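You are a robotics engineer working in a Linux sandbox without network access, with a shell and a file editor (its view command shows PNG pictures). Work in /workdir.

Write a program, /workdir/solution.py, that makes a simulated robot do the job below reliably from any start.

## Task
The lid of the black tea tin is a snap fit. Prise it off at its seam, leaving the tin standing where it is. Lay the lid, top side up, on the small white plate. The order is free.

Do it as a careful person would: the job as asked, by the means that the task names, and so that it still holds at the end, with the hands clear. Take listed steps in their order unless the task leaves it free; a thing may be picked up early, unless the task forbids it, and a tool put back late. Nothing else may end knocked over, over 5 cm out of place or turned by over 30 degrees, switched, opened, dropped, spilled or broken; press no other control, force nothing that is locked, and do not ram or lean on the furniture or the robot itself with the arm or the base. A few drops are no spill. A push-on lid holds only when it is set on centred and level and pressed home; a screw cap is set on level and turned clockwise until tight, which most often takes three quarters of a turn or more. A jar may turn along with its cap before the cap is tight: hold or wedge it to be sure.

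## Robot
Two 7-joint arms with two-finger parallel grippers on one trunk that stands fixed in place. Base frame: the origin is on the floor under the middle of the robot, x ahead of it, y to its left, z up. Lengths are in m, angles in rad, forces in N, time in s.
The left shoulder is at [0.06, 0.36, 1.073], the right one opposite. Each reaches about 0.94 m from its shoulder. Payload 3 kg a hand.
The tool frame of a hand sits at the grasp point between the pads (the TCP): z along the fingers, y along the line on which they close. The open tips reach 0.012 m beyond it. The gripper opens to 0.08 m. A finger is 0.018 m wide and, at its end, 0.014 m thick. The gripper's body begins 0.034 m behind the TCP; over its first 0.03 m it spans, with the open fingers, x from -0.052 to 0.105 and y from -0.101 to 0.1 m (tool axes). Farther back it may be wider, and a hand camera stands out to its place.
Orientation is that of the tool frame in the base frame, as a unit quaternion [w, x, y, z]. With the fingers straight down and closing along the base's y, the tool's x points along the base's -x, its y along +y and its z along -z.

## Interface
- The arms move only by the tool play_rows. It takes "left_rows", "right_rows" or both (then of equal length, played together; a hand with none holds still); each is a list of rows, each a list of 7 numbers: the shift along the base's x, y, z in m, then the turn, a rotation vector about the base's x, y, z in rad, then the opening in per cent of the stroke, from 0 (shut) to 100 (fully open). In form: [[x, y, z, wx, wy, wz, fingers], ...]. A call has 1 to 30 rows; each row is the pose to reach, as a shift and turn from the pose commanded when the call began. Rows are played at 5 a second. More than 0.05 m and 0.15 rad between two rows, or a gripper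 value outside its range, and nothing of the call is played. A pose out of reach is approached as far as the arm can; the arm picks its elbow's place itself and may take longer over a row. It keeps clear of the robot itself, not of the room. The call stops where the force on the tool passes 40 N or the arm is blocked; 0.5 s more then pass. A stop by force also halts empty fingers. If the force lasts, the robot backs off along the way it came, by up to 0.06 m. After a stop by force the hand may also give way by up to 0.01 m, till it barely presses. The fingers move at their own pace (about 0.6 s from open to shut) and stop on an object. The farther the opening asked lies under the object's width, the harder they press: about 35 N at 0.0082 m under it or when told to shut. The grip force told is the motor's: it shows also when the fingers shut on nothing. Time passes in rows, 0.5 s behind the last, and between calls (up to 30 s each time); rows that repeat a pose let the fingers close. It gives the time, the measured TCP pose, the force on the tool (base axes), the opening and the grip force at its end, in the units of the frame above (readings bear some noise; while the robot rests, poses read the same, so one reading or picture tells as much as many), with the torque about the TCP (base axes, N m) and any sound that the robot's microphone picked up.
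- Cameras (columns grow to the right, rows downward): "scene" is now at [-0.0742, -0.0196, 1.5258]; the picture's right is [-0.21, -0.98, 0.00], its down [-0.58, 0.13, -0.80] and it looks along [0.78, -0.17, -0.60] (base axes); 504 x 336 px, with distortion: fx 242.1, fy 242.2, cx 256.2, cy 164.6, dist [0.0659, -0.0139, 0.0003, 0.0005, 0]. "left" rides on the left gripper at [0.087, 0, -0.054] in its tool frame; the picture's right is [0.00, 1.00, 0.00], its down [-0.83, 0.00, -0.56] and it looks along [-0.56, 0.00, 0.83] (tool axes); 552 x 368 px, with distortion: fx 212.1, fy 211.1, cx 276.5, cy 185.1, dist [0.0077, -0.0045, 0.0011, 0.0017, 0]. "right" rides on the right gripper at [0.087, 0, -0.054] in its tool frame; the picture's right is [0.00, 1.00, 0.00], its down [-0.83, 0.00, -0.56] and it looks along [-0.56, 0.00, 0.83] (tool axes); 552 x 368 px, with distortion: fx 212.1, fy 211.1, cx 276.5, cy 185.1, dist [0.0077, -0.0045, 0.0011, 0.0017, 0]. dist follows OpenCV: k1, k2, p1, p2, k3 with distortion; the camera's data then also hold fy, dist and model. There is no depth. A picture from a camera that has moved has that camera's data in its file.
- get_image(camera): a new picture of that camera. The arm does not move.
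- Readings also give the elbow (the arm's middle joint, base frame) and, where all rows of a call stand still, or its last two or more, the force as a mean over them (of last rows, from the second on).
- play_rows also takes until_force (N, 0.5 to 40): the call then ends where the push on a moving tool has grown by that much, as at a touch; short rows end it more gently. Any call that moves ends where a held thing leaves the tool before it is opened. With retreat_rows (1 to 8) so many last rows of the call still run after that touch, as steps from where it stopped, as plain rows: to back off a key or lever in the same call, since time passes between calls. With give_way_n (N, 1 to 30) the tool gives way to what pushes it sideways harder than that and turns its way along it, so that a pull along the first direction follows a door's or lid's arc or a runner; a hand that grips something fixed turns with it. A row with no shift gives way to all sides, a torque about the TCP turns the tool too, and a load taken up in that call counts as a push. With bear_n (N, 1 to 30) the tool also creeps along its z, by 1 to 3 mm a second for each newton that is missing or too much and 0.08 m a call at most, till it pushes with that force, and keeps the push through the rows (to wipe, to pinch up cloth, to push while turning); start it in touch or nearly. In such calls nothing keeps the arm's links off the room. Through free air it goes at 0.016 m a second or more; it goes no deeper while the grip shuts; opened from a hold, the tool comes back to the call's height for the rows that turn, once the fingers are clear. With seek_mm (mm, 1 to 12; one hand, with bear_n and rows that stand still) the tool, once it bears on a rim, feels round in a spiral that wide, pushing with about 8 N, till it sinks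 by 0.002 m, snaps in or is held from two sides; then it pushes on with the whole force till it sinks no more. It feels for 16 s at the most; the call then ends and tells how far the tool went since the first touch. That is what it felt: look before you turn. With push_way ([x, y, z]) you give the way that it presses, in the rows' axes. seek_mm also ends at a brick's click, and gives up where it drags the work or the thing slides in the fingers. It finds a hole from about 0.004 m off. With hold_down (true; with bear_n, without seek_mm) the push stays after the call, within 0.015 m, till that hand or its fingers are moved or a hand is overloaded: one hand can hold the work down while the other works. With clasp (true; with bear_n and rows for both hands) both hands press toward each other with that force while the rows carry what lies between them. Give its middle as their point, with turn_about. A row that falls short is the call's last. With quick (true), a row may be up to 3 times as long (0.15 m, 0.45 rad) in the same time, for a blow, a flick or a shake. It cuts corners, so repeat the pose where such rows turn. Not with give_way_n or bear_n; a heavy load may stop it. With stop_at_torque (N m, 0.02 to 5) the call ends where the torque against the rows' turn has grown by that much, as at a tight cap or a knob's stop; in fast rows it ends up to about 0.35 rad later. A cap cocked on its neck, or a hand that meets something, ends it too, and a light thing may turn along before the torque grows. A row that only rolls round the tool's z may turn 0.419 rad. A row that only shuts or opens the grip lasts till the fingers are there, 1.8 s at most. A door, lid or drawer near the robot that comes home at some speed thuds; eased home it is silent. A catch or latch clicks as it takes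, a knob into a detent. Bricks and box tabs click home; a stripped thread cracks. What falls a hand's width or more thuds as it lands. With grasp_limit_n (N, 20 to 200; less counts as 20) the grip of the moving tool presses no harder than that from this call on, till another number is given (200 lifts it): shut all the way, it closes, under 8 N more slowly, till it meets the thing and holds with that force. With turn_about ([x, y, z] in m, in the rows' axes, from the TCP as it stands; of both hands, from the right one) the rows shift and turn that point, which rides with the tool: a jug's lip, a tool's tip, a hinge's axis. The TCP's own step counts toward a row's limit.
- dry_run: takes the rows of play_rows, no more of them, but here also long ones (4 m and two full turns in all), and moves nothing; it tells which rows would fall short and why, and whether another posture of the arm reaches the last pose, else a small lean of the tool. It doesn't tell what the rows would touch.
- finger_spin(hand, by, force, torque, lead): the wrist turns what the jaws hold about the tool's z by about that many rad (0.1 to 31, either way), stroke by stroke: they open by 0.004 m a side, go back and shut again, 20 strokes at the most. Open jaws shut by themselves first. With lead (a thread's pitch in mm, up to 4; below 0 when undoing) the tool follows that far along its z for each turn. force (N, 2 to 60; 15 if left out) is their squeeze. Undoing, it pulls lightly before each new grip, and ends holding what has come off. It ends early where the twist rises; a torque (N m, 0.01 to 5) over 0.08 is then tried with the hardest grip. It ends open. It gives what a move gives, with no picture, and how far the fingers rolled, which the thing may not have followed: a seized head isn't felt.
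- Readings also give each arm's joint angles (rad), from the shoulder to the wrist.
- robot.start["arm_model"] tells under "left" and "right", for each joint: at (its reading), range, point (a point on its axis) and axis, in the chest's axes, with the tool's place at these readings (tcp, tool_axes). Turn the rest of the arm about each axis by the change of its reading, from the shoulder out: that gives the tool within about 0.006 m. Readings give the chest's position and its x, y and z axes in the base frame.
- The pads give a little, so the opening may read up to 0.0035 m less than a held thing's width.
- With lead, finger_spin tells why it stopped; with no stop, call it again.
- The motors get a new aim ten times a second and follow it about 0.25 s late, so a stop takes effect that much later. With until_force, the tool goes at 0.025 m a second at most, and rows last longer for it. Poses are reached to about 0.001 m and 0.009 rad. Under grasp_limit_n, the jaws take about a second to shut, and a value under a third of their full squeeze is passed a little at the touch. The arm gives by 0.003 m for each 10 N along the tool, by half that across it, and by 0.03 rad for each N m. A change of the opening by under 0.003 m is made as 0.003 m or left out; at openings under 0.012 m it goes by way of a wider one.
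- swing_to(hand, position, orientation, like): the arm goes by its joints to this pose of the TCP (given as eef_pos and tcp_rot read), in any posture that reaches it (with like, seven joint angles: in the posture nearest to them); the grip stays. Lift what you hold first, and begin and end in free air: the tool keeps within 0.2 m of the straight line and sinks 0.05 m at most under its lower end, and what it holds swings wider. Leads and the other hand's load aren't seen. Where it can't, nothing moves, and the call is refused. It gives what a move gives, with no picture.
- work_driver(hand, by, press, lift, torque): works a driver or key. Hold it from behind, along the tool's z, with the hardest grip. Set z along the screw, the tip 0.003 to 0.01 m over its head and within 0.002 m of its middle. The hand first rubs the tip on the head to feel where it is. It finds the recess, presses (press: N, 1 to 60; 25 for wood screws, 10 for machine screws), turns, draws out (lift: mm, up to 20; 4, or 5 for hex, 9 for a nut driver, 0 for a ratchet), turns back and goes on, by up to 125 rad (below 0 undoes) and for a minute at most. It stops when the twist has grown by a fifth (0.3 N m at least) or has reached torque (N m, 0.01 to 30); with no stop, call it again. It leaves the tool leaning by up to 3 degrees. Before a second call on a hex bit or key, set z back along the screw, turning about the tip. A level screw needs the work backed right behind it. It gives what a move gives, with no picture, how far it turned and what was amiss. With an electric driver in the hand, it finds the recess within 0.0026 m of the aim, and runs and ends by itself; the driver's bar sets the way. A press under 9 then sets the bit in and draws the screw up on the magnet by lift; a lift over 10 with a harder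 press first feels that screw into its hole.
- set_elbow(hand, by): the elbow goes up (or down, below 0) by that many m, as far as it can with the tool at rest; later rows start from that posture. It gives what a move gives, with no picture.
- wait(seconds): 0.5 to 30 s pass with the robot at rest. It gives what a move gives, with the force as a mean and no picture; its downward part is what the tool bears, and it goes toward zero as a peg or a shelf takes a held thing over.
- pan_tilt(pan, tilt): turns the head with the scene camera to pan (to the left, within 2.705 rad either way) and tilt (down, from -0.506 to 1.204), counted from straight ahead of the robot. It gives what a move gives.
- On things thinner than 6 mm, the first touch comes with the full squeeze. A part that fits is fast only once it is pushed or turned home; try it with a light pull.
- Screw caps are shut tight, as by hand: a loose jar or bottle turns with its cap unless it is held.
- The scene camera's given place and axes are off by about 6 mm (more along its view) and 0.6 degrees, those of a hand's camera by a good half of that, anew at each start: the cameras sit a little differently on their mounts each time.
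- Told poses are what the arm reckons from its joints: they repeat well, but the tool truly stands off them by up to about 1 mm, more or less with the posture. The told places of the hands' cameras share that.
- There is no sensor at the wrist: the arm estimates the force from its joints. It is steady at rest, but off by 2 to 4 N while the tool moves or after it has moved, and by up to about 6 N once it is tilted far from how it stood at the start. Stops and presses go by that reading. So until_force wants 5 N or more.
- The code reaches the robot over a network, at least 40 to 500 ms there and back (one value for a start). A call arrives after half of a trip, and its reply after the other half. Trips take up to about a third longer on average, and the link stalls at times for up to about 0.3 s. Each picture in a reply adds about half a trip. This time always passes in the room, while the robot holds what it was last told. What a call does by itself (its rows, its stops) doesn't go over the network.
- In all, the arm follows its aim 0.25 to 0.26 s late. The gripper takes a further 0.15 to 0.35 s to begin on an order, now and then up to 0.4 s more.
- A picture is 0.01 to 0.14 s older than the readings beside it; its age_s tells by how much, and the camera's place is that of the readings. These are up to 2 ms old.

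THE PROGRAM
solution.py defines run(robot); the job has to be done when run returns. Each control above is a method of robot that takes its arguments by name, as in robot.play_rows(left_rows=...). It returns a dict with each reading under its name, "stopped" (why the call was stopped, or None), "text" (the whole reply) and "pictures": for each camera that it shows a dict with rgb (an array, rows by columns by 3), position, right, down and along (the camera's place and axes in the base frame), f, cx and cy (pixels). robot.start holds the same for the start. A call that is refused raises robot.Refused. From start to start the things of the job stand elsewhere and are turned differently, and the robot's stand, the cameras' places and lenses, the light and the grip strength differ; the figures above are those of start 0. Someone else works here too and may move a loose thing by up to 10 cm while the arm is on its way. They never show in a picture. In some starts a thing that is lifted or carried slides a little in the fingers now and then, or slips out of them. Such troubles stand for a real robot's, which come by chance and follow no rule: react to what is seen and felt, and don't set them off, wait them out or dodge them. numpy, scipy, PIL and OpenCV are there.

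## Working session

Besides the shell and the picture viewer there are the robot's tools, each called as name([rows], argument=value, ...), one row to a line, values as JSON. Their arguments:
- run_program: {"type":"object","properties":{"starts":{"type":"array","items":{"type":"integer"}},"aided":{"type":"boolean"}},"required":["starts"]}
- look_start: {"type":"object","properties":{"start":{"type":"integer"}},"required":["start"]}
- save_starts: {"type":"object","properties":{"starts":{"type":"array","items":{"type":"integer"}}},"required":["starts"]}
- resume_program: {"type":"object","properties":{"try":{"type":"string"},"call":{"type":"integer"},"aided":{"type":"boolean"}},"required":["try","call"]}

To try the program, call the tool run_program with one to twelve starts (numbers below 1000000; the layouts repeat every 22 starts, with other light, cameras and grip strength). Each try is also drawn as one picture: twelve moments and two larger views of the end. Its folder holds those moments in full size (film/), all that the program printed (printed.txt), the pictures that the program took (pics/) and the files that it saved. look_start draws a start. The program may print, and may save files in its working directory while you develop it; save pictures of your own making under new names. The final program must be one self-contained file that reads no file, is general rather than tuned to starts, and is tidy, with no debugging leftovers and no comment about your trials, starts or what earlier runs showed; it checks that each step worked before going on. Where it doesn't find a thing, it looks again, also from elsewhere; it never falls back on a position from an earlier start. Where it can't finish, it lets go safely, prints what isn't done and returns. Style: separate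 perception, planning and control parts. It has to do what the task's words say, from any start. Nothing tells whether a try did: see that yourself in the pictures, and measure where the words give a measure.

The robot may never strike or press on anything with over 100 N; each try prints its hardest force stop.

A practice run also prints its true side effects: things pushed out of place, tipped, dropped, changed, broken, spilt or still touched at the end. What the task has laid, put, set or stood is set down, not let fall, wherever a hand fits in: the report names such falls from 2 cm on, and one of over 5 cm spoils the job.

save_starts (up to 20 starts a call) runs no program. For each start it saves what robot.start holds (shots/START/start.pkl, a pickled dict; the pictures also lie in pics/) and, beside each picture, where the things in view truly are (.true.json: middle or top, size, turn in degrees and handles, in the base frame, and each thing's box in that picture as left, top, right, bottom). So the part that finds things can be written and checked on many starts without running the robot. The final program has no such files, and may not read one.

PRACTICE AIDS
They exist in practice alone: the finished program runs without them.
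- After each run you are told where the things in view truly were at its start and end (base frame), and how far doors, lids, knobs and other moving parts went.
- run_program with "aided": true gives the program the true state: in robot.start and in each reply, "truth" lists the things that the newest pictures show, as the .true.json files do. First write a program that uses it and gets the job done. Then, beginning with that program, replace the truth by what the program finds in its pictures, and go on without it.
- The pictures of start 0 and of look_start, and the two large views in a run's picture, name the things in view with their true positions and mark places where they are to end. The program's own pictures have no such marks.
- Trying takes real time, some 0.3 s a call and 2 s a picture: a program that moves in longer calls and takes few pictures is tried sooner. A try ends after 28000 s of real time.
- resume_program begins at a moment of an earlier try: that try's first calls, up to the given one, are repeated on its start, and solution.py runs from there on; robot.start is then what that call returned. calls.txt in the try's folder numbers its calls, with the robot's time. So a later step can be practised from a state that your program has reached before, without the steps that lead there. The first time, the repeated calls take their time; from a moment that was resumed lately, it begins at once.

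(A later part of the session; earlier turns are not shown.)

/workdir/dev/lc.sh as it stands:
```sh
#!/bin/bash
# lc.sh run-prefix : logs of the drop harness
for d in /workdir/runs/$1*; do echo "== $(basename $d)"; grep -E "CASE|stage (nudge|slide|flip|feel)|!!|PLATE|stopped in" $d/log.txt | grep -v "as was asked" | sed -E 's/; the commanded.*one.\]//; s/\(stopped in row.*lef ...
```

run_program(starts=[34,46,39,1002,1010,44,40,47], aided=true)

```text
start 34: the program ran to its end; ended at 654 s after 270 calls; force stops 0; side effects: none; picture: runs/060_start34/film.png
truly, at the start (base frame, m): tea tin middle [0.677, -0.078, 0.946], turned 36.0 degrees; lid middle [0.677, -0.078, 0.997], turned 36.0 degrees; side plate middle [0.948, 0.119, 0.9], turned -134.0 degrees
truly, at the end (base frame, m): tea tin middle [0.677, -0.077, 0.946], turned 36.0 degrees; lid middle [0.89, 0.068, 0.918], turned -48.0 degrees; side plate middle [0.961, 0.132, 0.9], turned -133.0 degrees
truly, parts that move: pot cabinet drawer slides from 0 (shut) to 390 (open) mm: 0 at the start, 0 to 0 on the way, 0 at the end
troubles 6

start 46: the program ran to its end; ended at 1959 s after 829 calls; force stops 0; side effects: tea tin/cap was dropped, not set down; picture: runs/060_start46/film.png
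truly, at the start (base frame, m): tea tin middle [0.711, -0.149, 0.946], turned -57.0 degrees; lid middle [0.711, -0.149, 0.997], turned -57.0 degrees; side plate middle [0.719, 0.056, 0.9], turned -20.0 degrees; table spoon middle [0.736, -0.402, 0.895], turned -90.0 degrees
truly, at the end (base frame, m): tea tin middle [0.711, -0.15, 0.946], turned -58.0 degrees; lid middle [0.769, -0.08, 0.899], turned -38.0 degrees; side plate middle [0.719, 0.055, 0.9], turned 11.0 degrees
truly, parts that move: pot cabinet drawer slides from 0 (shut) to 390 (open) mm: 0 at the start, 0 to 0 on the way, 0 at the end; gas range oven dial turns from 0 (shut) to 260 (open) degrees: 0 at the start, 0 to 0 on the way, 0 at the end
troubles 15

start 39: the program ran to its end; ended at 1564 s after 783 calls; force stops 0; side effects: none; picture: runs/060_start39/film.png
truly, at the start (base frame, m): tea tin middle [0.624, -0.212, 0.946], turned 108.0 degrees; lid middle [0.624, -0.212, 0.997], turned 108.0 degrees; side plate middle [0.832, -0.054, 0.9], turned -32.0 degrees
truly, at the end (base frame, m): tea tin middle [0.624, -0.212, 0.946], turned 107.0 degrees; lid middle [0.904, -0.089, 0.905], turned 108.0 degrees; side plate middle [0.905, -0.09, 0.9], turned -32.0 degrees
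truly, parts that move: pot cabinet drawer slides from 0 (shut) to 390 (open) mm: 0 at the start, 0 to 0 on the way, 0 at the end
troubles 4

start 1002: the program ran to its end; ended at 553 s after 303 calls; force stops 0; side effects: none; picture: runs/060_start1002/film.png
truly, at the start (base frame, m): tea tin middle [0.677, -0.078, 0.946], turned 36.0 degrees; lid middle [0.677, -0.078, 0.997], turned 36.0 degrees; side plate middle [0.948, 0.119, 0.9], turned -134.0 degrees; gas range oven dial middle [0.555, 0.447, 0.803], turned to 0.0 degrees (shut 0.0, open 260.0)
truly, at the end (base frame, m): tea tin middle [0.677, -0.077, 0.946], turned 37.0 degrees; lid middle [0.89, 0.063, 0.917], turned 32.0 degrees; side plate middle [0.957, 0.133, 0.9], turned -134.0 degrees
truly, parts that move: gas range oven dial turns from 0 (shut) to 260 (open) degrees: 0 at the start, 0 to 0 on the way, 0 at the end; pot cabinet drawer slides from 0 (shut) to 390 (open) mm: 0 at the start, 0 to 0 on the way, 0 at the end
troubles 6

start 1010: the program ran to its end; ended at 1527 s after 718 calls; force stops 1, the hardest at 40 N; side effects: none; picture: runs/060_start1010/film.png
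truly, at the start (base frame, m): tea tin middle [0.805, -0.29, 0.946], turned 20.0 degrees; lid middle [0.805, -0.29, 0.997], turned 20.0 degrees; side plate middle [0.937, 0.215, 0.9], turned 50.0 degrees; table spoon middle [0.802, -0.405, 0.895], turned -90.0 degrees
truly, at the end (base frame, m): tea tin middle [0.805, -0.289, 0.946], turned 20.0 degrees; lid middle [0.871, 0.179, 0.905], turned -12.0 degrees; side plate middle [0.874, 0.18, 0.9], turned 51.0 degrees
truly, parts that move: pot cabinet drawer slides from 0 (shut) to 390 (open) mm: 0 at the start, 0 to 0 on the way, 0 at the end; gas range oven dial turns from 0 (shut) to 260 (open) degrees: 0 at the start, 0 to 0 on the way, 0 at the end
troubles 5

start 44: the program ran to its end; ended at 1216 s after 557 calls; force stops 0; side effects: none; picture: runs/060_start44/film.png
truly, at the start (base frame, m): tea tin middle [0.652, -0.298, 0.946], turned -154.0 degrees; lid middle [0.652, -0.298, 0.997], turned -154.0 degrees; side plate middle [0.728, 0.013, 0.9], turned 58.0 degrees; table spoon middle [0.64, -0.402, 0.895], turned -90.0 degrees
truly, at the end (base frame, m): tea tin middle [0.654, -0.297, 0.946], turned -154.0 degrees; lid middle [0.72, 0.015, 0.905], turned -117.0 degrees; side plate middle [0.728, 0.013, 0.9], turned 58.0 degrees
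truly, parts that move: pot cabinet drawer slides from 0 (shut) to 390 (open) mm: 0 at the start, 0 to 0 on the way, 0 at the end; gas range oven dial turns from 0 (shut) to 260 (open) degrees: 0 at the start, 0 to 0 on the way, 0 at the end
troubles 1

start 40: the program ran to its end; ended at 1589 s after 789 calls; force stops 0; side effects: none; picture: runs/060_start40/film.png
truly, at the start (base frame, m): tea tin middle [0.79, -0.119, 0.946], turned -3.0 degrees; lid middle [0.79, -0.119, 0.997], turned -3.0 degrees; side plate middle [0.898, 0.292, 0.9], turned -146.0 degrees
truly, at the end (base frame, m): tea tin middle [0.79, -0.119, 0.946], turned -4.0 degrees; lid middle [0.904, 0.282, 0.905], turned -5.0 degrees; side plate middle [0.906, 0.283, 0.9], turned -158.0 degrees
truly, parts that move: pot cabinet drawer slides from 0 (shut) to 390 (open) mm: 0 at the start, 0 to 0 on the way, 0 at the end; gas range oven dial turns from 0 (shut) to 260 (open) degrees: 0 at the start, 0 to 0 on the way, 0 at the end
troubles 5

start 47: the program ran to its end; ended at 1368 s after 688 calls; force stops 0; side effects: none; picture: runs/060_start47/film.png
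truly, at the start (base frame, m): tea tin middle [0.737, -0.021, 0.946], turned 20.0 degrees; lid middle [0.737, -0.021, 0.997], turned 20.0 degrees; side plate middle [0.969, 0.244, 0.9], turned -52.0 degrees; table spoon middle [0.802, -0.226, 0.895], turned -90.0 degrees; gas range oven dial middle [0.555, 0.447, 0.803], turned to 0.0 degrees (shut 0.0, open 260.0)
truly, at the end (base frame, m): tea tin middle [0.746, -0.044, 0.946], turned 24.0 degrees; lid middle [0.749, -0.049, 1.004], turned 24.0 degrees; side plate middle [0.969, 0.244, 0.9], turned -52.0 degrees
truly, parts that move: gas range oven dial turns from 0 (shut) to 260 (open) degrees: 0 at the start, 0 to 0 on the way, 0 at the end; pot cabinet drawer slides from 0 (shut) to 390 (open) mm: 0 at the start, 0 to 0 on the way, 0 at the end
troubles 12
```

```bash
cd /workdir; dev/lc.sh 060 60 140
```

```text
== 060_start1002
  #1 PLATE sid(948 119 890-910 y-134 t0) lid(677 -78 988-1006 y36 t0)
CASE first None
CASE 0 0.083 -0.02 fell: r true 0.083 seen 0.082 lid(878 74 895-942 y55 t17)
#100 stage nudge left heading -24 pitch 70 t176 lid(878 74 895-942 y55 t17)
#114 stage nudge left heading -21 pitch 63 t211 lid(909 101 895-927 y54 t8)
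#128 stage feel left heading -15 pitch 46 t246 lid(939 118 896-914 y51 t0)
CASE 0 -> None 166s plate moved 0 tin 0 lid(924 125 896-919 y41 t3)
CASE 1 0.091 0.21 fell: r true 0.099 seen 0.091 lid(878 49 889-945 y37 t26)
#218 stage nudge left heading -26 pitch 55 t399 lid(878 49 889-945 y37 t26)
  #223 PLATE sid(956 132 890-910 y-134 t0) lid(893 67 888-955 y33 t33)
  #256 !! ('no hand reaches the lid where it lies',)
  #262 !! ('no hand reaches the lid where it lies',)
  #268 !! ('no hand reaches the lid where it lies',)
  #282 !! ('no hand reaches the lid where it lies',)
  #296 !! ('no hand reaches the lid where it lies',)
  #302 !! ('no hand reaches the lid where it lies',)
CASE 1 -> no hand reaches the lid where it lies 172s plate moved 17 tin 0 lid(890 63 888-947 y32 t26)
== 060_start1010
  #1 PLATE sid(937 215 890-910 y50 t0) lid(805 -290 988-1006 y20 t0)
  #85 t160 ['stopped in row 7 (left hand): the held thing left the tool lid(748 25 890-908 y27 t0)
  #85 PLATE sid(910 200 890-910 y50 t0) lid(748 25 890-908 y27 t0)
  #85 !! ('the left hand did not get where it should (left the tool)
  #86 PLATE sid(874 180 890-910 y51 t0) lid(748 25 890-908 y27 t0)
#94 stage feel left heading -26 pitch 80 t177 lid(748 25 890-908 y27 t0)
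CASE first None
CASE 0 0.083 -0.33 fell: r true 0.082 seen 0.080 lid(832 110 895-941 y-13 t17)
#173 stage nudge left heading -24 pitch 80 t334 lid(832 110 895-941 y-13 t17)
#187 stage nudge left heading -21 pitch 80 t371 lid(846 144 895-928 y-14 t9)
#201 stage feel left heading -14 pitch 70 t408 lid(863 167 896-914 y-17 t0)
  #233 t476 ['stopped in row 5 (left hand): the held thing left the tool lid(863 167 896-914 y-16 t0)
  #233 !! ('the left hand did not get where it should (left the tool)
#242 stage nudge left heading -19 pitch 80 t493 lid(863 167 896-914 y-16 t0)
#259 stage feel left heading -13 pitch 70 t534 lid(870 179 896-914 y-15 t0)
CASE 0 -> None 303s plate moved 0 tin 0 lid(871 181 896-914 y-13 t0)
CASE 1 0.091 -0.47 fell: r true 0.099 seen 0.091 lid(817 99 888-945 y-21 t24)
#339 stage nudge left heading -13 pitch 70 t689 lid(817 99 888-945 y-21 t24)
#353 stage feel left heading -22 pitch 80 t729 lid(793 62 890-908 y-33 t0)
  #391 t809 ['stopped in row 5 (right hand): the held thing left the tool lid(769 39 890-908 y-39 t0)
  #391 !! ('the right hand did not get where it should (left the tool)
#400 stage feel left heading -25 pitch 80 t826 lid(769 39 890-908 y-39 t0)
CASE 1 -> None 245s plate moved 0 tin 0 lid(869 180 896-914 y-13 t0)
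CASE 2 0.073 0.48 fell: r true 0.069 seen 0.075 lid(892 113 895-936 y-21 t12)
#481 stage nudge left heading -20 pitch 38 t986 lid(892 113 895-936 y-21 t12)
#495 stage nudge left heading -18 pitch 46 t1024 lid(886 156 896-920 y-26 t3)
#509 stage feel left heading -13 pitch 70 t1061 lid(877 172 896-914 y-25 t0)
CASE 2 -> None 179s plate moved 0 tin 0 lid(870 181 896-914 y-13 t0)
CASE 3 0.105 -0.02 fell: r true 0.109 seen 0.105 lid(852 73 888-939 y10 t18)
#589 stage nudge left heading -14 pitch 70 t1217 lid(852 73 888-939 y10 t18)
#603 stage feel left heading -22 pitch 70 t1257 lid(843 40 890-908 y-3 t0)
#617 stage slide left heading -22 pitch 70 t1293 lid(843 40 890-908 y-3 t0)
#632 stage slide left heading -23 pitch 70 t1337 lid(832 33 890-908 y-3 t0)
  #638 t1362 ['stops so far: 1, the hardest at 40 N', 'stopped in row 11 (left hand): the force on the tool passed its limit at 40 N (the re
  #638 !! ('the left hand did not get where it should (stopped in row 11 (left hand): the force on the tool passed its limit at 40 N (the re
  #662 t1412 ['stops so far: 1, the hardest at 40 N', 'stopped in row 16 (left hand): the held thing left the tool lid(870 181 896-914 y-12 
  #662 !! ('the left hand did not get where it should (left the tool)
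#671 stage feel left heading -12 pitch 70 t1430 lid(870 181 896-914 y-12 t0)
CASE 3 -> None 316s plate moved 0 tin 0 lid(871 179 896-914 y-12 t0)
== 060_start34
  #1 PLATE sid(948 119 890-910 y-134 t0) lid(677 -78 988-1006 y36 t0)
CASE first None
CASE 0 0.083 0.41 fell: r true 0.082 seen 0.087 lid(906 48 895-941 y-17 t17)
#100 stage nudge left heading -26 pitch 38 t229 lid(906 48 895-941 y-17 t17)
#114 stage nudge left heading -24 pitch 46 t271 lid(921 74 896-929 y-26 t10)
#128 stage feel left heading -16 pitch 46 t314 lid(939 107 896-914 y-26 t0)
CASE 0 -> None 208s plate moved 0 tin 0 lid(947 116 896-914 y-16 t0)
CASE 1 0.091 0.05 fell: r true 0.097 seen 0.084 lid(873 57 888-946 y-39 t25)
#217 stage nudge left heading -25 pitch 55 t523 lid(873 57 888-946 y-39 t25)
  #222 PLATE sid(961 132 890-910 y-133 t0) lid(895 71 890-956 y-49 t39)
  #231 !! ('no hand reaches the lid where it lies',)
  #237 !! ('no hand reaches the lid where it lies',)
  #243 !! ('no hand reaches the lid where it lies',)
  #257 !! ('no hand reaches the lid where it lies',)
  #263 !! ('no hand reaches the lid where it lies',)
  #269 !! ('no hand reaches the lid where it lies',)
CASE 1 -> no hand reaches the lid where it lies 156s plate moved 18 tin 0 lid(890 68 890-945 y-48 t29)
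== 060_start39
  #1 PLATE sid(832 -54 890-910 y-32 t0) lid(624 -212 988-1006 y108 t0)
  #54 t89 ['heard: thud', 'stopped in row 9 (right hand): the held thing left the tool lid(710 -140 891-917 y110 t4)
  #54 !! ('the right hand did not get where it should (left the tool)
#63 stage nudge right heading 14 pitch 80 t105 lid(709 -139 890-908 y110 t0)
  #68 PLATE sid(886 -96 890-910 y-32 t0) lid(709 -139 890-908 y110 t0)
#78 stage feel left heading -95 pitch 46 t142 lid(709 -139 890-908 y110 t0)
CASE first None
  #178 t334 ['stopped in row 8 (right hand): the held thing left the tool lid(819 -112 895-934 y90 t13)
  #178 !! ('the right hand did not get where it should (left the tool)
CASE 0 0.083 -0.2 fell: r true 0.069 seen 0.070 lid(819 -112 895-934 y90 t13)
#193 stage nudge right heading 19 pitch 80 t360 lid(819 -112 895-934 y90 t13)
#207 stage nudge right heading 19 pitch 80 t395 lid(855 -99 896-920 y98 t4)
#221 stage feel right heading 18 pitch 70 t430 lid(869 -98 896-914 y99 t0)
CASE 0 -> None 168s plate moved 0 tin 0 lid(884 -96 896-914 y108 t0)
CASE 1 0.091 -0.11 fell: r true 0.098 seen 0.085 lid(793 -126 888-946 y133 t22)
#301 stage nudge right heading 17 pitch 80 t578 lid(793 -126 888-946 y133 t22)
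  #307 PLATE sid(904 -90 890-910 y-32 t0) lid(817 -117 887-951 y133 t26)
#316 stage nudge right heading -11 pitch 55 t614 lid(817 -117 887-951 y133 t26)
#331 stage feel right heading 17 pitch 80 t653 lid(771 -147 890-908 y136 t0)
CASE 1 -> None 185s plate moved 20 tin 0 lid(875 -98 896-919 y108 t4)
CASE 2 0.073 0.47 fell: r true 0.070 seen 0.069 lid(859 -143 895-936 y88 t12)
#414 stage nudge right heading 12 pitch 80 t812 lid(859 -143 895-936 y88 t12)
#428 stage nudge right heading 16 pitch 70 t848 lid(884 -102 896-919 y87 t3)
#442 stage feel right heading 18 pitch 63 t884 lid(898 -94 896-914 y87 t0)
CASE 2 -> None 196s plate moved 0 tin 0 lid(904 -89 896-914 y108 t0)
CASE 3 0.105 0.02 fell: r true 0.110 seen 0.101 lid(803 -130 888-938 y102 t20)
#539 stage nudge right heading 18 pitch 63 t1053 lid(803 -130 888-938 y102 t20)
#554 stage nudge right heading 17 pitch 70 t1092 lid(772 -143 890-908 y106 t0)
#568 stage feel right heading 17 pitch 80 t1128 lid(772 -143 890-908 y106 t0)
  #617 !! ('the fingers did not get round the lid',)
#625 stage nudge right heading 17 pitch 70 t1226 lid(775 -149 890-908 y107 t0)
#639 stage nudge right heading 17 pitch 70 t1262 lid(775 -149 890-908 y107 t0)
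#653 stage feel right heading 17 pitch 80 t1297 lid(775 -149 890-908 y107 t0)
  #682 t1362 ['stopped in row 16 (right hand): the held thing left the tool lid(730 -4 890-909 y123 t0)
  #682 !! ('the right hand did not get where it should (left the tool)
#692 stage feel left heading -29 pitch 80 t1384 lid(731 -4 890-908 y123 t0)
  #753 t1513 ['stopped in row 3 (right hand): the held thing left the tool lid(718 -3 890-908 y62 t0)
CASE 3 -> None 516s plate moved 0 tin 0 lid(904 -89 896-914 y108 t0)
== 060_start40
  #1 PLATE sid(898 292 890-910 y-146 t0) lid(790 -119 988-1006 y-3 t0)
CASE first None
CASE 0 0.083 0.34 fell: r true 0.080 seen 0.088 lid(902 212 895-940 y12 t17)
#104 stage nudge left heading -5 pitch 55 t187 lid(902 212 895-940 y12 t17)
  #109 PLATE sid(905 284 890-910 y-156 t0) lid(855 144 890-908 y9 t0)
#118 stage feel left heading -15 pitch 80 t226 lid(855 144 890-908 y9 t0)
  #167 !! ('the fingers did not get round the lid',)
#175 stage nudge left heading -10 pitch 70 t326 lid(855 144 890-908 y10 t0)
#189 stage feel left heading -15 pitch 80 t362 lid(855 144 890-908 y10 t0)
  #238 !! ('the fingers did not get round the lid',)
#246 stage nudge left heading -10 pitch 70 t461 lid(850 143 890-908 y11 t0)
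#260 stage feel left heading -15 pitch 80 t496 lid(850 143 890-908 y11 t0)
  #309 !! ('the fingers did not get round the lid',)
#317 stage nudge left heading -10 pitch 70 t595 lid(848 143 890-908 y11 t0)
#331 stage feel left heading -15 pitch 80 t630 lid(848 143 890-908 y11 t0)
  #381 !! ('the fingers did not get round the lid',)
#389 stage nudge left heading -10 pitch 70 t730 lid(846 142 890-908 y11 t0)
#403 stage feel left heading -15 pitch 80 t766 lid(846 142 890-908 y11 t0)
CASE 0 -> None 682s plate moved 12 tin 0 lid(904 282 896-914 y-5 t0)
  #468 !! ('the left hand did not get where it should (fell short)',)
CASE 1 0.091 0.53 fell: r true 0.067 seen 0.075 lid(919 217 895-934 y-5 t13)
#484 stage nudge left heading -14 pitch 38 t921 lid(919 217 895-934 y-5 t13)
#500 stage nudge left heading -11 pitch 38 t960 lid(923 252 896-924 y-11 t6)
#516 stage feel left heading -6 pitch 63 t997 lid(917 274 896-914 y-19 t0)
CASE 1 -> None 172s plate moved 0 tin 0 lid(903 282 896-914 y-5 t0)
CASE 2 0.073 0.48 fell: r true 0.070 seen 0.080 lid(918 214 895-935 y-5 t13)
#592 stage nudge left heading -15 pitch 38 t1146 lid(918 214 895-935 y-5 t13)
#606 stage nudge left heading -12 pitch 38 t1183 lid(924 247 895-926 y-11 t8)
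#620 stage feel left heading -5 pitch 63 t1219 lid(916 281 896-914 y-12 t0)
CASE 2 -> None 172s plate moved 0 tin 0 lid(904 283 896-914 y-5 t0)
CASE 3 0.105 0.35 fell: r true 0.107 seen 0.103 lid(906 176 889-938 y-4 t21)
#698 stage nudge left heading -7 pitch 55 t1369 lid(906 176 889-938 y-4 t21)
#712 stage feel left heading -15 pitch 70 t1407 lid(880 142 890-908 y-19 t0)
#726 stage slide left heading -15 pitch 70 t1442 lid(880 142 890-908 y-19 t0)
#741 stage slide left heading -16 pitch 80 t1484 lid(843 138 890-908 y-19 t0)
CASE 3 -> None 226s plate moved 0 tin 0 lid(904 282 896-914 y-5 t0)
== 060_start44
  #1 PLATE sid(728 13 890-910 y58 t0) lid(652 -298 988-1006 y-154 t0)
CASE first None
CASE 0 0.083 -0.07 fell: r true 0.081 seen 0.082 lid(702 -64 895-941 y-35 t17)
#107 stage nudge right heading 99 pitch 80 t203 lid(702 -64 895-941 y-35 t17)
#122 stage nudge left heading -37 pitch 80 t242 lid(709 -22 896-922 y-25 t6)
#139 stage feel left heading -29 pitch 80 t285 lid(722 0 896-914 y-26 t0)
CASE 0 -> None 192s plate moved 0 tin 0 lid(722 13 896-914 y-28 t0)
CASE 1 0.091 0.4 fell: r true 0.097 seen 0.092 lid(738 -83 888-947 y-13 t24)
#220 stage nudge right heading -0 pitch 80 t451 lid(738 -83 888-947 y-13 t24)
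#235 stage nudge right heading 25 pitch 80 t496 lid(741 -130 890-908 y-10 t0)
#250 stage feel right heading 19 pitch 80 t539 lid(741 -130 890-908 y-10 t0)
CASE 1 -> None 199s plate moved 0 tin 0 lid(726 9 896-914 y-9 t0)
CASE 2 0.073 -0.3 fell: r true 0.073 seen 0.074 lid(689 -49 895-938 y15 t13)
#327 stage nudge left heading -39 pitch 80 t703 lid(689 -49 895-938 y15 t13)
#343 stage nudge left heading -37 pitch 80 t749 lid(702 -13 896-924 y15 t6)
#358 stage feel left heading -29 pitch 80 t790 lid(719 6 896-914 y16 t0)
  #404 !! ('the fingers did not get round the lid',)
#412 stage feel left heading -28 pitch 80 t888 lid(718 9 896-914 y16 t0)
CASE 2 -> None 296s plate moved 0 tin 0 lid(724 12 896-914 y-28 t0)
CASE 3 0.105 -0.21 fell: r true 0.110 seen 0.103 lid(674 -83 888-939 y-52 t18)
#491 stage nudge left heading -29 pitch 80 t1054 lid(674 -83 888-939 y-52 t18)
#507 stage feel left heading -39 pitch 80 t1102 lid(654 -114 890-908 y-49 t0)
CASE 3 -> None 173s plate moved 0 tin 0 lid(720 15 896-914 y-117 t0)
== 060_start46
  #1 PLATE sid(719 56 890-910 y-20 t0) lid(711 -149 988-1006 y-57 t0)
CASE first None
CASE 0 0.083 0.28 fell: r true 0.083 seen 0.088 lid(736 -25 895-943 y39 t16)
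#106 stage nudge left heading -85 pitch 55 t206 lid(736 -25 895-943 y39 t16)
  #122 !! ('no hand reaches the lid where it lies',)
#129 stage feel left heading -88 pitch 46 t271 lid(790 -69 890-908 y39 t0)
  #159 t343 ['stopped in row 3 (left hand): the held thing left the tool lid(792 -74 890-911 y46 t2)
CASE 0 -> None 201s plate moved 0 tin 0 lid(701 64 896-914 y31 t0)
CASE 1 0.091 -0.33 fell: r true 0.097 seen 0.093 lid(683 -34 888-945 y14 t21)
#220 stage nudge left heading -62 pitch 55 t462 lid(683 -34 888-945 y14 t21)
  #226 PLATE sid(719 67 890-910 y-3 t0) lid(774 -40 890-932 y27 t18)
#237 stage nudge right heading 29 pitch 80 t517 lid(813 -29 889-929 y38 t15)
#253 stage feel right heading 23 pitch 70 t562 lid(817 -36 890-908 y33 t0)
  #288 t644 ['stopped in row 8 (left hand): the held thing left the tool lid(773 9 895-938 y33 t16)
  #288 !! ('the left hand did not get where it should (left the tool)
  #342 !! ('the lid is no longer where it was seen',)
#380 stage nudge left heading -24 pitch 80 t847 lid(773 9 895-938 y33 t16)
#395 stage feel right heading 23 pitch 80 t892 lid(811 -45 890-908 y29 t0)
CASE 1 -> None 549s plate moved 10 tin 0 lid(719 65 896-914 y32 t0)
CASE 2 0.073 0.26 fell: r true 0.070 seen 0.075 lid(728 -3 895-935 y17 t14)
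#481 stage nudge left heading -90 pitch 38 t1070 lid(728 -3 895-935 y17 t14)
#496 stage nudge left heading -90 pitch 38 t1111 lid(728 -1 895-934 y17 t13)
  #501 PLATE sid(718 65 888-915 y-1 t2) lid(729 -3 907-928 y18 t2)
  #502 PLATE sid(718 66 890-910 y-1 t0) lid(728 -1 895-934 y19 t13)
#511 stage nudge left heading -90 pitch 38 t1152 lid(728 -1 895-934 y19 t13)
#526 stage nudge left heading -89 pitch 46 t1193 lid(729 -1 895-933 y19 t13)
#541 stage nudge left heading -89 pitch 38 t1233 lid(722 23 896-925 y17 t7)
#554 stage feel left heading -27 pitch 80 t1263 lid(722 23 896-925 y17 t7)
  #599 !! ('the fingers did not get round the lid',)
#607 stage nudge left heading -89 pitch 46 t1362 lid(720 33 896-921 y17 t4)
#621 stage feel left heading -25 pitch 80 t1396 lid(720 50 896-914 y14 t0)
  #654 t1468 ['stopped in row 8 (left hand): the held thing left the tool lid(718 56 896-914 y-2 t0)
  #654 !! ('the left hand did not get where it should (left the tool)
#663 stage feel left heading -25 pitch 80 t1484 lid(718 56 896-914 y-2 t0)
CASE 2 -> None 527s plate moved 1 tin 0 lid(717 63 896-914 y-24 t0)
CASE 3 0.105 0.25 fell: r true 0.109 seen 0.106 lid(718 -44 888-939 y-18 t18)
#745 stage nudge right heading 87 pitch 80 t1655 lid(718 -44 888-939 y-18 t18)
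  #760 !! ('no hand reaches the lid where it lies',)
#767 stage feel left heading -89 pitch 38 t1719 lid(765 -76 890-908 y-35 t0)
  #783 !! ('no hand reaches the lid where it lies',)
  #790 !! ('no hand reaches the lid where it lies',)
  #797 !! ('no hand reaches the lid where it lies',)
  #804 !! ('no hand reaches the lid where it lies',)
#811 stage slide left heading -61 pitch 38 t1882 lid(765 -76 890-908 y-35 t0)
  #818 PLATE sid(719 55 890-910 y11 t0) lid(769 -80 890-908 y-38 t0)
  #828 !! ('no hand reaches the lid where it lies',)
CASE 3 -> no hand reaches the lid where it lies 301s plate moved 10 tin 0 lid(769 -80 890-908 y-38 t0)
== 060_start47
  #1 PLATE sid(969 244 890-910 y-52 t0) lid(737 -21 988-1006 y20 t0)
  #78 !! ('the fingers did not get round the lid',)
  #114 !! ('the lid is no longer where it was seen',)
  #176 !! ('the fingers did not get round the lid',)
  #212 !! ('the lid is no longer where it was seen',)
  #246 !! ('the lid is no longer where it was seen',)
  #280 !! ('the lid is no longer where it was seen',)
  #347 !! ('the fingers did not get round the lid',)
  #412 !! ('the fingers did not get round the lid',)
  #480 !! ('the fingers did not get round the lid',)
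  #547 !! ('the fingers did not get round the lid',)
  #616 !! ('the fingers did not get round the lid',)
  #685 !! ('the fingers did not get round the lid',)
CASE first the fingers did not get round the lid
```

```bash
cd /workdir; head -120 runs/060_start47/log.txt | cut -c1-170
```

```text
  #1 PLATE play_rows sid(969 244 890-910 y-52 t0) lid(737 -21 988-1006 y20 t0)
  #5 v0 find side plate camz 1.27: err -3.3 -3.2
  #8 v1 find lid camz 1.27: err -2.3 -1.6 yaw 0.1
#8 stage prise left heading -70 pitch -0 side_up top t18 lid(737 -21 988-1006 y20 t0)
  #11 v2 find lid camz 1.28: err 0.5 -0.4 yaw 0.1
  #17 v3 find lid camz 1.13: err -0.1 -0.5 yaw -0.0
  #19 v4 find lid camz 1.06: err -0.7 1.4 yaw -0.5
  #22 jaws 0 left o73.2 g32 z0.9781 ez-0.1 ey0.1>0.0 Fz-4.2 lid(737 -21 988-1006 y19 t0)
  #24 t45 play_rows ['heard: pop'] lid(737 -21 989-1008 y19 t0)
  #28 jaws 95 left o76.6 g0 z0.9811 ez-0.1 ey0.1>0.1 Fz-6.1 lid(739 -24 987-1022 y20 t13)
  #31 jaws 100 left o79.4 g0 z0.9787 ez0.5 ey-0.1>-0.0 Fz-2.9 lid(739 -24 987-1022 y20 t13)
  #38 v5 find side plate camz 1.27: err -4.3 -1.2
  #41 v6 find lid camz 1.27: none
  #44 v7 find lid camz 1.27: none
  #49 v8 find lid camz 1.27: err 5.0 0.0 yaw -10.0
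#49 stage carry left heading 10 pitch 46 side_up top t94 lid(739 -24 987-1022 y20 t13)
  #52 v9 find lid camz 1.29: err 2.3 1.4 yaw -1.4
  #54 v10 find lid camz 1.16: err 0.6 0.5 yaw 0.1
  #56 v11 find lid camz 1.12: err 0.2 1.1 yaw -1.3
  #60 jaws 92 left o73.7 g0 z1.0206 ez0.3 ey0.1>0.0 Fz-1.5 lid(740 -27 986-1023 y20 t13)
  #61 jaws 100 left o79.7 g0 z1.0206 ez0.3 ey0.0>0.0 Fz-1.6 lid(740 -27 986-1022 y20 t13)
  #63 v12 find lid camz 1.12: err -0.5 2.4 yaw -1.6
  #70 jaws 92 left o73.8 g0 z1.0204 ez0.1 ey-0.5>-0.7 Fz0.3 lid(740 -29 986-1022 y20 t13)
  #71 jaws 100 left o79.8 g0 z1.0204 ez0.1 ey-0.7>-0.7 Fz-0.3 lid(740 -29 986-1022 y20 t13)
  #73 v13 find lid camz 1.12: err 0.1 1.6 yaw -1.0
  #76 jaws 92 left o73.9 g0 z1.0208 ez0.5 ey-0.1>-0.2 Fz0.2 lid(741 -30 986-1022 y20 t13)
  #77 jaws 100 left o79.9 g0 z1.0209 ez0.6 ey-0.2>-0.1 Fz-0.1 lid(741 -30 986-1022 y20 t13)
  #78 !! Trouble ('the fingers did not get round the lid',)
  #78 jaws 100 left o79.9 g0 z1.0294 ez0.1 ey-0.1>-0.1 Fz-2.0 lid(741 -30 986-1022 y20 t13)
  #80 jaws 100 left o79.9 g0 z1.2010 ez1.0 ey-0.1>-0.1 Fz-2.2 lid(741 -30 986-1022 y20 t13)
  #84 v14 find side plate camz 1.27: err -2.5 -2.4
  #90 v15 find lid camz 1.27: none
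  #102 v16 find lid camz 1.27: none
  #111 v17 find lid camz 1.27: err 1.2 1.0 yaw -15.0
#111 stage carry left heading 5 pitch 46 side_up top t215 lid(741 -30 986-1022 y20 t13)
  #114 v18 find lid camz 1.29: err -0.6 2.3 yaw 0.2
  #114 !! Trouble ('the lid is no longer where it was seen',)
  #114 jaws 100 left o79.9 g0 z1.2000 ez0.0 ey0.4>0.4 Fz-2.1 lid(741 -30 986-1022 y20 t13)
  #114 jaws 100 left o79.9 g0 z1.2000 ez0.0 ey0.4>0.4 Fz-2.1 lid(741 -30 986-1022 y20 t13)
  #118 v19 find side plate camz 1.27: err -3.5 -2.5
  #124 v20 find lid camz 1.27: none
  #136 v21 find lid camz 1.27: none
  #145 v22 find lid camz 1.27: err -2.5 0.7 yaw 0.9
#145 stage carry left heading 21 pitch 46 side_up top t296 lid(741 -30 986-1022 y20 t13)
  #148 v23 find lid camz 1.29: err 0.0 3.1 yaw -0.6
  #152 v24 find lid camz 1.16: err -0.4 1.2 yaw 0.6
  #154 v25 find lid camz 1.12: err -0.3 1.4 yaw -0.8
  #161 jaws 92 left o74.0 g1 z1.0209 ez0.6 ey-0.0>-0.3 Fz-1.5 lid(742 -32 986-1023 y21 t14)
  #162 jaws 100 left o80.0 g0 z1.0209 ez0.6 ey-0.3>-0.3 Fz-1.8 lid(741 -31 986-1022 y21 t13)
  #164 v26 find lid camz 1.12: err 0.0 1.7 yaw -1.7
  #168 jaws 92 left o74.2 g0 z1.0207 ez0.4 ey-0.2>-0.5 Fz-0.8 lid(742 -34 986-1023 y21 t14)
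  #169 jaws 100 left o80.0 g0 z1.0207 ez0.4 ey-0.5>-0.5 Fz-0.9 lid(742 -32 986-1022 y21 t13)
  #171 v27 find lid camz 1.12: err -0.4 1.3 yaw -1.0
  #174 jaws 92 left o74.2 g0 z1.0212 ez0.9 ey0.2>-0.1 Fz-0.3 lid(742 -33 986-1022 y21 t13)
  #175 jaws 100 left o80.0 g0 z1.0211 ez0.8 ey-0.1>0.0 Fz-0.6 lid(742 -33 986-1022 y21 t13)
  #176 !! Trouble ('the fingers did not get round the lid',)
  #176 jaws 100 left o80.0 g0 z1.0297 ez0.4 ey-0.4>-0.4 Fz-2.6 lid(742 -33 986-1022 y21 t13)
  #178 jaws 100 left o80.0 g0 z1.2006 ez0.6 ey-0.0>-0.0 Fz-1.5 lid(742 -33 986-1022 y21 t13)
  #182 v28 find side plate camz 1.27: err -4.0 -2.5
  #188 v29 find lid camz 1.27: none
  #200 v30 find lid camz 1.27: none
  #209 v31 find lid camz 1.27: err 3.3 1.6 yaw -13.0
#209 stage carry left heading 8 pitch 46 side_up top t420 lid(742 -33 986-1022 y21 t13)
  #212 v32 find lid camz 1.29: err -0.9 1.5 yaw 0.7
  #212 !! Trouble ('the lid is no longer where it was seen',)
  #212 jaws 100 left o80.0 g0 z1.1997 ez-0.3 ey0.9>0.9 Fz-2.2 lid(742 -33 986-1022 y21 t13)
  #212 jaws 100 left o80.0 g0 z1.1997 ez-0.3 ey0.9>0.9 Fz-2.2 lid(742 -33 986-1022 y21 t13)
  #216 v33 find side plate camz 1.27: err -3.6 -2.6
  #222 v34 find lid camz 1.27: none
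  #234 v35 find lid camz 1.27: none
  #243 v36 find lid camz 1.27: err 0.8 1.8 yaw -14.1
#243 stage carry left heading 7 pitch 46 side_up top t499 lid(742 -33 986-1022 y21 t13)
  #246 v37 find lid camz 1.29: err 0.8 1.9 yaw 0.3
  #246 !! Trouble ('the lid is no longer where it was seen',)
  #246 jaws 100 left o80.0 g0 z1.1996 ez-0.4 ey0.4>0.4 Fz-1.1 lid(742 -33 986-1022 y21 t13)
  #246 jaws 100 left o80.0 g0 z1.1996 ez-0.4 ey0.4>0.4 Fz-1.1 lid(742 -33 986-1022 y21 t13)
  #250 v38 find side plate camz 1.27: err -4.6 -2.7
  #256 v39 find lid camz 1.27: none
  #268 v40 find lid camz 1.27: none
  #277 v41 find lid camz 1.27: err 1.2 1.7 yaw -14.7
#277 stage carry left heading 6 pitch 46 side_up top t578 lid(742 -33 986-1022 y21 t13)
  #280 v42 find lid camz 1.29: err -0.1 2.1 yaw 0.2
  #280 !! Trouble ('the lid is no longer where it was seen',)
  #280 jaws 100 left o80.0 g0 z1.1997 ez-0.3 ey0.7>0.7 Fz-1.8 lid(742 -33 986-1022 y21 t13)
  #280 jaws 100 left o80.0 g0 z1.1997 ez-0.3 ey0.7>0.7 Fz-1.8 lid(742 -33 986-1022 y21 t13)
  #284 v43 find side plate camz 1.27: err -3.0 -2.3
  #290 v44 find lid camz 1.27: none
  #302 v45 find lid camz 1.27: none
  #311 v46 find lid camz 1.27: err 2.6 0.9 yaw -10.3
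#311 stage carry left heading 11 pitch 46 side_up top t657 lid(742 -33 986-1022 y21 t13)
  #314 v47 find lid camz 1.29: err 0.1 2.1 yaw 0.2
  #316 v48 find lid camz 1.16: err -0.1 1.3 yaw 0.3
  #318 v49 find lid camz 1.12: err 0.1 1.5 yaw -1.3
  #325 jaws 92 left o74.2 g0 z1.0205 ez0.2 ey0.4>0.3 Fz0.3 lid(743 -36 986-1023 y21 t14)
  #326 jaws 100 left o80.0 g0 z1.0204 ez0.1 ey0.3>0.3 Fz0.1 lid(742 -34 986-1022 y21 t13)
  #328 v50 find lid camz 1.12: err 0.1 2.1 yaw -0.7
  #335 jaws 92 left o74.2 g0 z1.0203 ez0.0 ey-0.5>-0.5 Fz-0.3 lid(743 -36 986-1022 y22 t13)
  #336 jaws 100 left o80.0 g0 z1.0203 ez0.0 ey-0.5>-0.5 Fz-0.6 lid(743 -36 986-1022 y22 t13)
  #338 v51 find lid camz 1.12: err 0.1 1.7 yaw -1.3
  #345 jaws 92 left o74.2 g0 z1.0214 ez1.1 ey0.1>-0.2 Fz0.3 lid(744 -37 986-1023 y22 t14)
  #346 jaws 100 left o80.0 g0 z1.0214 ez1.1 ey-0.2>-0.1 Fz0.1 lid(743 -37 986-1022 y22 t13)
  #347 !! Trouble ('the fingers did not get round the lid',)
  #347 jaws 100 left o80.0 g0 z1.0300 ez0.7 ey-0.2>-0.2 Fz-1.5 lid(743 -37 986-1022 y22 t13)
  #349 jaws 100 left o80.0 g0 z1.2006 ez0.6 ey-0.2>-0.2 Fz-1.2 lid(743 -37 986-1022 y22 t13)
  #353 v52 find side plate camz 1.27: err -2.4 -2.1
  #359 v53 find lid camz 1.27: none
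  #371 v54 find lid camz 1.27: none
  #380 v55 find lid camz 1.27: err 6.4 2.4 yaw -6.2
#380 stage carry left heading 16 pitch 46 side_up top t786 lid(743 -37 986-1022 y22 t13)
  #383 v56 find lid camz 1.29: err 0.6 3.0 yaw 0.0
  #385 v57 find lid camz 1.16: err -0.0 2.0 yaw 0.1
  #387 v58 find lid camz 1.12: err 0.5 2.2 yaw -1.0
  #394 jaws 92 left o74.2 g1 z1.0207 ez0.4 ey0.1>0.0 Fz-0.8 lid(744 -39 986-1023 y22 t14)
  #395 jaws 100 left o80.0 g0 z1.0207 ez0.4 ey0.0>-0.0 Fz-1.0 lid(744 -38 986-1022 y22 t13)
  #397 v59 find lid camz 1.12: err -0.5 1.8 yaw -1.0
  #400 jaws 92 left o74.2 g0 z1.0208 ez0.5 ey-0.5>-0.6 Fz0.6 lid(745 -41 986-1024 y22 t14)
  #401 jaws 100 left o80.0 g0 z1.0208 ez0.5 ey-0.6>-0.6 Fz0.2 lid(744 -38 986-1022 y22 t13)
  #403 v60 find lid camz 1.12: err 0.1 1.6 yaw -0.8
  #410 jaws 92 left o74.2 g1 z1.0204 ez0.1 ey0.2>-0.0 Fz0.3 lid(745 -39 986-1023 y23 t14)
  #411 jaws 100 left o80.0 g0 z1.0204 ez0.1 ey-0.0>0.1 Fz-1.1 lid(744 -38 986-1022 y23 t13)
```

```bash
cd /workdir; awk '/#118 stage/,/#189 stage/' runs/060_start40/log.txt | cut -c1-150; cat dev/vv.py
```

```text
#118 stage feel left heading -15 pitch 80 side_up None t226 lid(855 144 890-908 y9 t0)
  #120 jaws 0 left o0.0 g26 z1.2001 ez0.1 ey-0.0>0.3 Fz0.8 lid(855 144 890-908 y9 t0)
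  #123 t245 play_rows ['stopped in row 20 (left hand): the force on the tool changed by as much as was asked; the commanded pose now l'] lid(855 144 8
  #123 touch True tipz 0.9079 F [3.1 0.8 1.6] lid(855 144 890-908 y9 t0)
  #126 jaws 100 left o79.9 g0 z1.1998 ez-0.2 ey0.4>0.4 Fz0.6 lid(855 144 890-908 y9 t0)
  #130 v25 find side plate camz 1.27: err -0.4 -0.4
  #132 v26 find lid camz 1.27: err -3.3 -0.2 yaw -0.2
#132 stage carry left heading -81 pitch 38 side_up top t262 lid(855 144 890-908 y9 t0)
  #134 v27 find lid camz 1.30: err 0.5 -0.1 yaw 0.3
  #136 v28 find lid camz 1.07: err 0.4 0.0 yaw 1.0
  #138 v29 find lid camz 1.03: err 0.7 -0.1 yaw 1.0
  #145 jaws 92 left o74.1 g0 z0.9224 ez1.6 ey-0.0>-0.3 Fz7.8 lid(858 145 890-908 y9 t0)
  #146 jaws 100 left o79.9 g0 z0.9225 ez1.7 ey-0.3>-0.5 Fz7.9 lid(858 145 890-908 y9 t0)
  #148 v30 find lid camz 1.03: err -0.0 -0.7 yaw 0.3
  #155 jaws 92 left o74.1 g0 z0.9221 ez1.3 ey-0.3>-0.4 Fz6.6 lid(855 144 890-908 y10 t0)
  #156 jaws 100 left o79.9 g0 z0.9223 ez1.5 ey-0.4>-0.4 Fz7.9 lid(855 144 890-908 y10 t0)
  #158 v31 find lid camz 1.03: err 0.4 -0.0 yaw 0.1
  #165 jaws 92 left o74.1 g0 z0.9225 ez1.7 ey0.1>-0.0 Fz7.5 lid(855 144 890-908 y10 t0)
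  #166 jaws 100 left o79.9 g0 z0.9224 ez1.6 ey-0.0>-0.1 Fz7.4 lid(855 144 890-908 y10 t0)
  #167 !! Trouble ('the fingers did not get round the lid',)
  #167 jaws 100 left o79.9 g0 z0.9293 ez-0.5 ey0.1>0.1 Fz3.9 lid(855 144 890-908 y10 t0)
  #169 jaws 100 left o79.9 g0 z1.1996 ez-0.4 ey0.3>0.3 Fz3.2 lid(855 144 890-908 y10 t0)
  #173 v32 find side plate camz 1.27: err -1.1 -1.3
  #175 v33 find lid camz 1.27: err -5.8 0.8 yaw -1.8
#175 stage nudge left heading -10 pitch 70 side_up None t326 lid(855 144 890-908 y10 t0)
  #177 jaws 0 left o0.0 g26 z1.2001 ez0.1 ey0.2>-0.1 Fz-0.6 lid(855 144 890-908 y10 t0)
  #183 jaws 100 left o79.9 g0 z1.1995 ez-0.5 ey-0.4>-0.3 Fz-1.3 lid(855 144 890-908 y10 t0)
  #187 v34 find side plate camz 1.27: err 0.0 -0.7
  #189 v35 find lid camz 1.27: err -5.3 1.2 yaw -1.5
#189 stage feel left heading -15 pitch 80 side_up None t362 lid(855 144 890-908 y10 t0)
import sys,pickle,numpy as np,cv2
sys.path.insert(0,'/workdir/dev')
import percep as P
def load(run):
    return pickle.load(open('/workdir/runs/%s/views.pkl'%run,'rb'))
def view(rec):
    name,pic,pos,axes,free,a,t,r=rec
    v=P.View(pic); v.position=pos; v.axes=axes; v.free=free.astype(np.float32); return v
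def draw(rec):
    name,pic,pos,axes,free,a,t,r=rec
    v=view(rec); im=np.ascontiguousarray(pic['rgb'][...,::-1]).astype(np.uint8).copy()
    im[~free]=im[~free]//2+np.array([0,0,60],np.uint8)
    im=cv2.resize(im,None,fx=2,fy=2,interpolation=cv2.INTER_CUBIC)
    def pts(p,c):
        for u in v.project(p): cv2.circle(im,(int(u[0]*2+1),int(u[1]*2+1)),1,c,-1)
    if name=='lid':
        if t: pts(P.lid_outline(P.Found(np.array([*t['centre'][:2],t['foot_top_z'][1]]),np.radians(t['yaw'])))[0][::2],(0,255,0))
        if r: pts(P.lid_outline(P.Found(*r))[0][1::2],(0,0,255))
    else:
        ring=np.array([P.direction(a) for a in np.arange(0,6.28,.1)])*P.PLATE_RADIUS
        if t: pts(np.array([*t['centre'][:2],P.PLATE_RIM])+ring[::2],(0,255,0))
        if r: pts(r[0]+ring[1::2],(0,0,255))
    return im
if __name__=='__main__':
    ims=[]
    for spec in sys.argv[1:]:
        run,idx=spec.split(':'); V=load(run)
        for i in idx.split(','):
            im=draw(V[int(i)]); im=cv2.resize(im,(828,552),interpolation=cv2.INTER_AREA); cv2.putText(im,'%s v%s %s'%(run,i,V[int(i)][0]),(5,18),0,.6,(0,255,255),2); ims.append(im)
    if len(ims)%2 and len(ims)>1: ims.append(ims[0]*0)
    cv2.imwrite('/workdir/pics/vv.png',np.vstack([np.hstack(ims[i:i+2]) for i in range(0,len(ims),2)]))
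```

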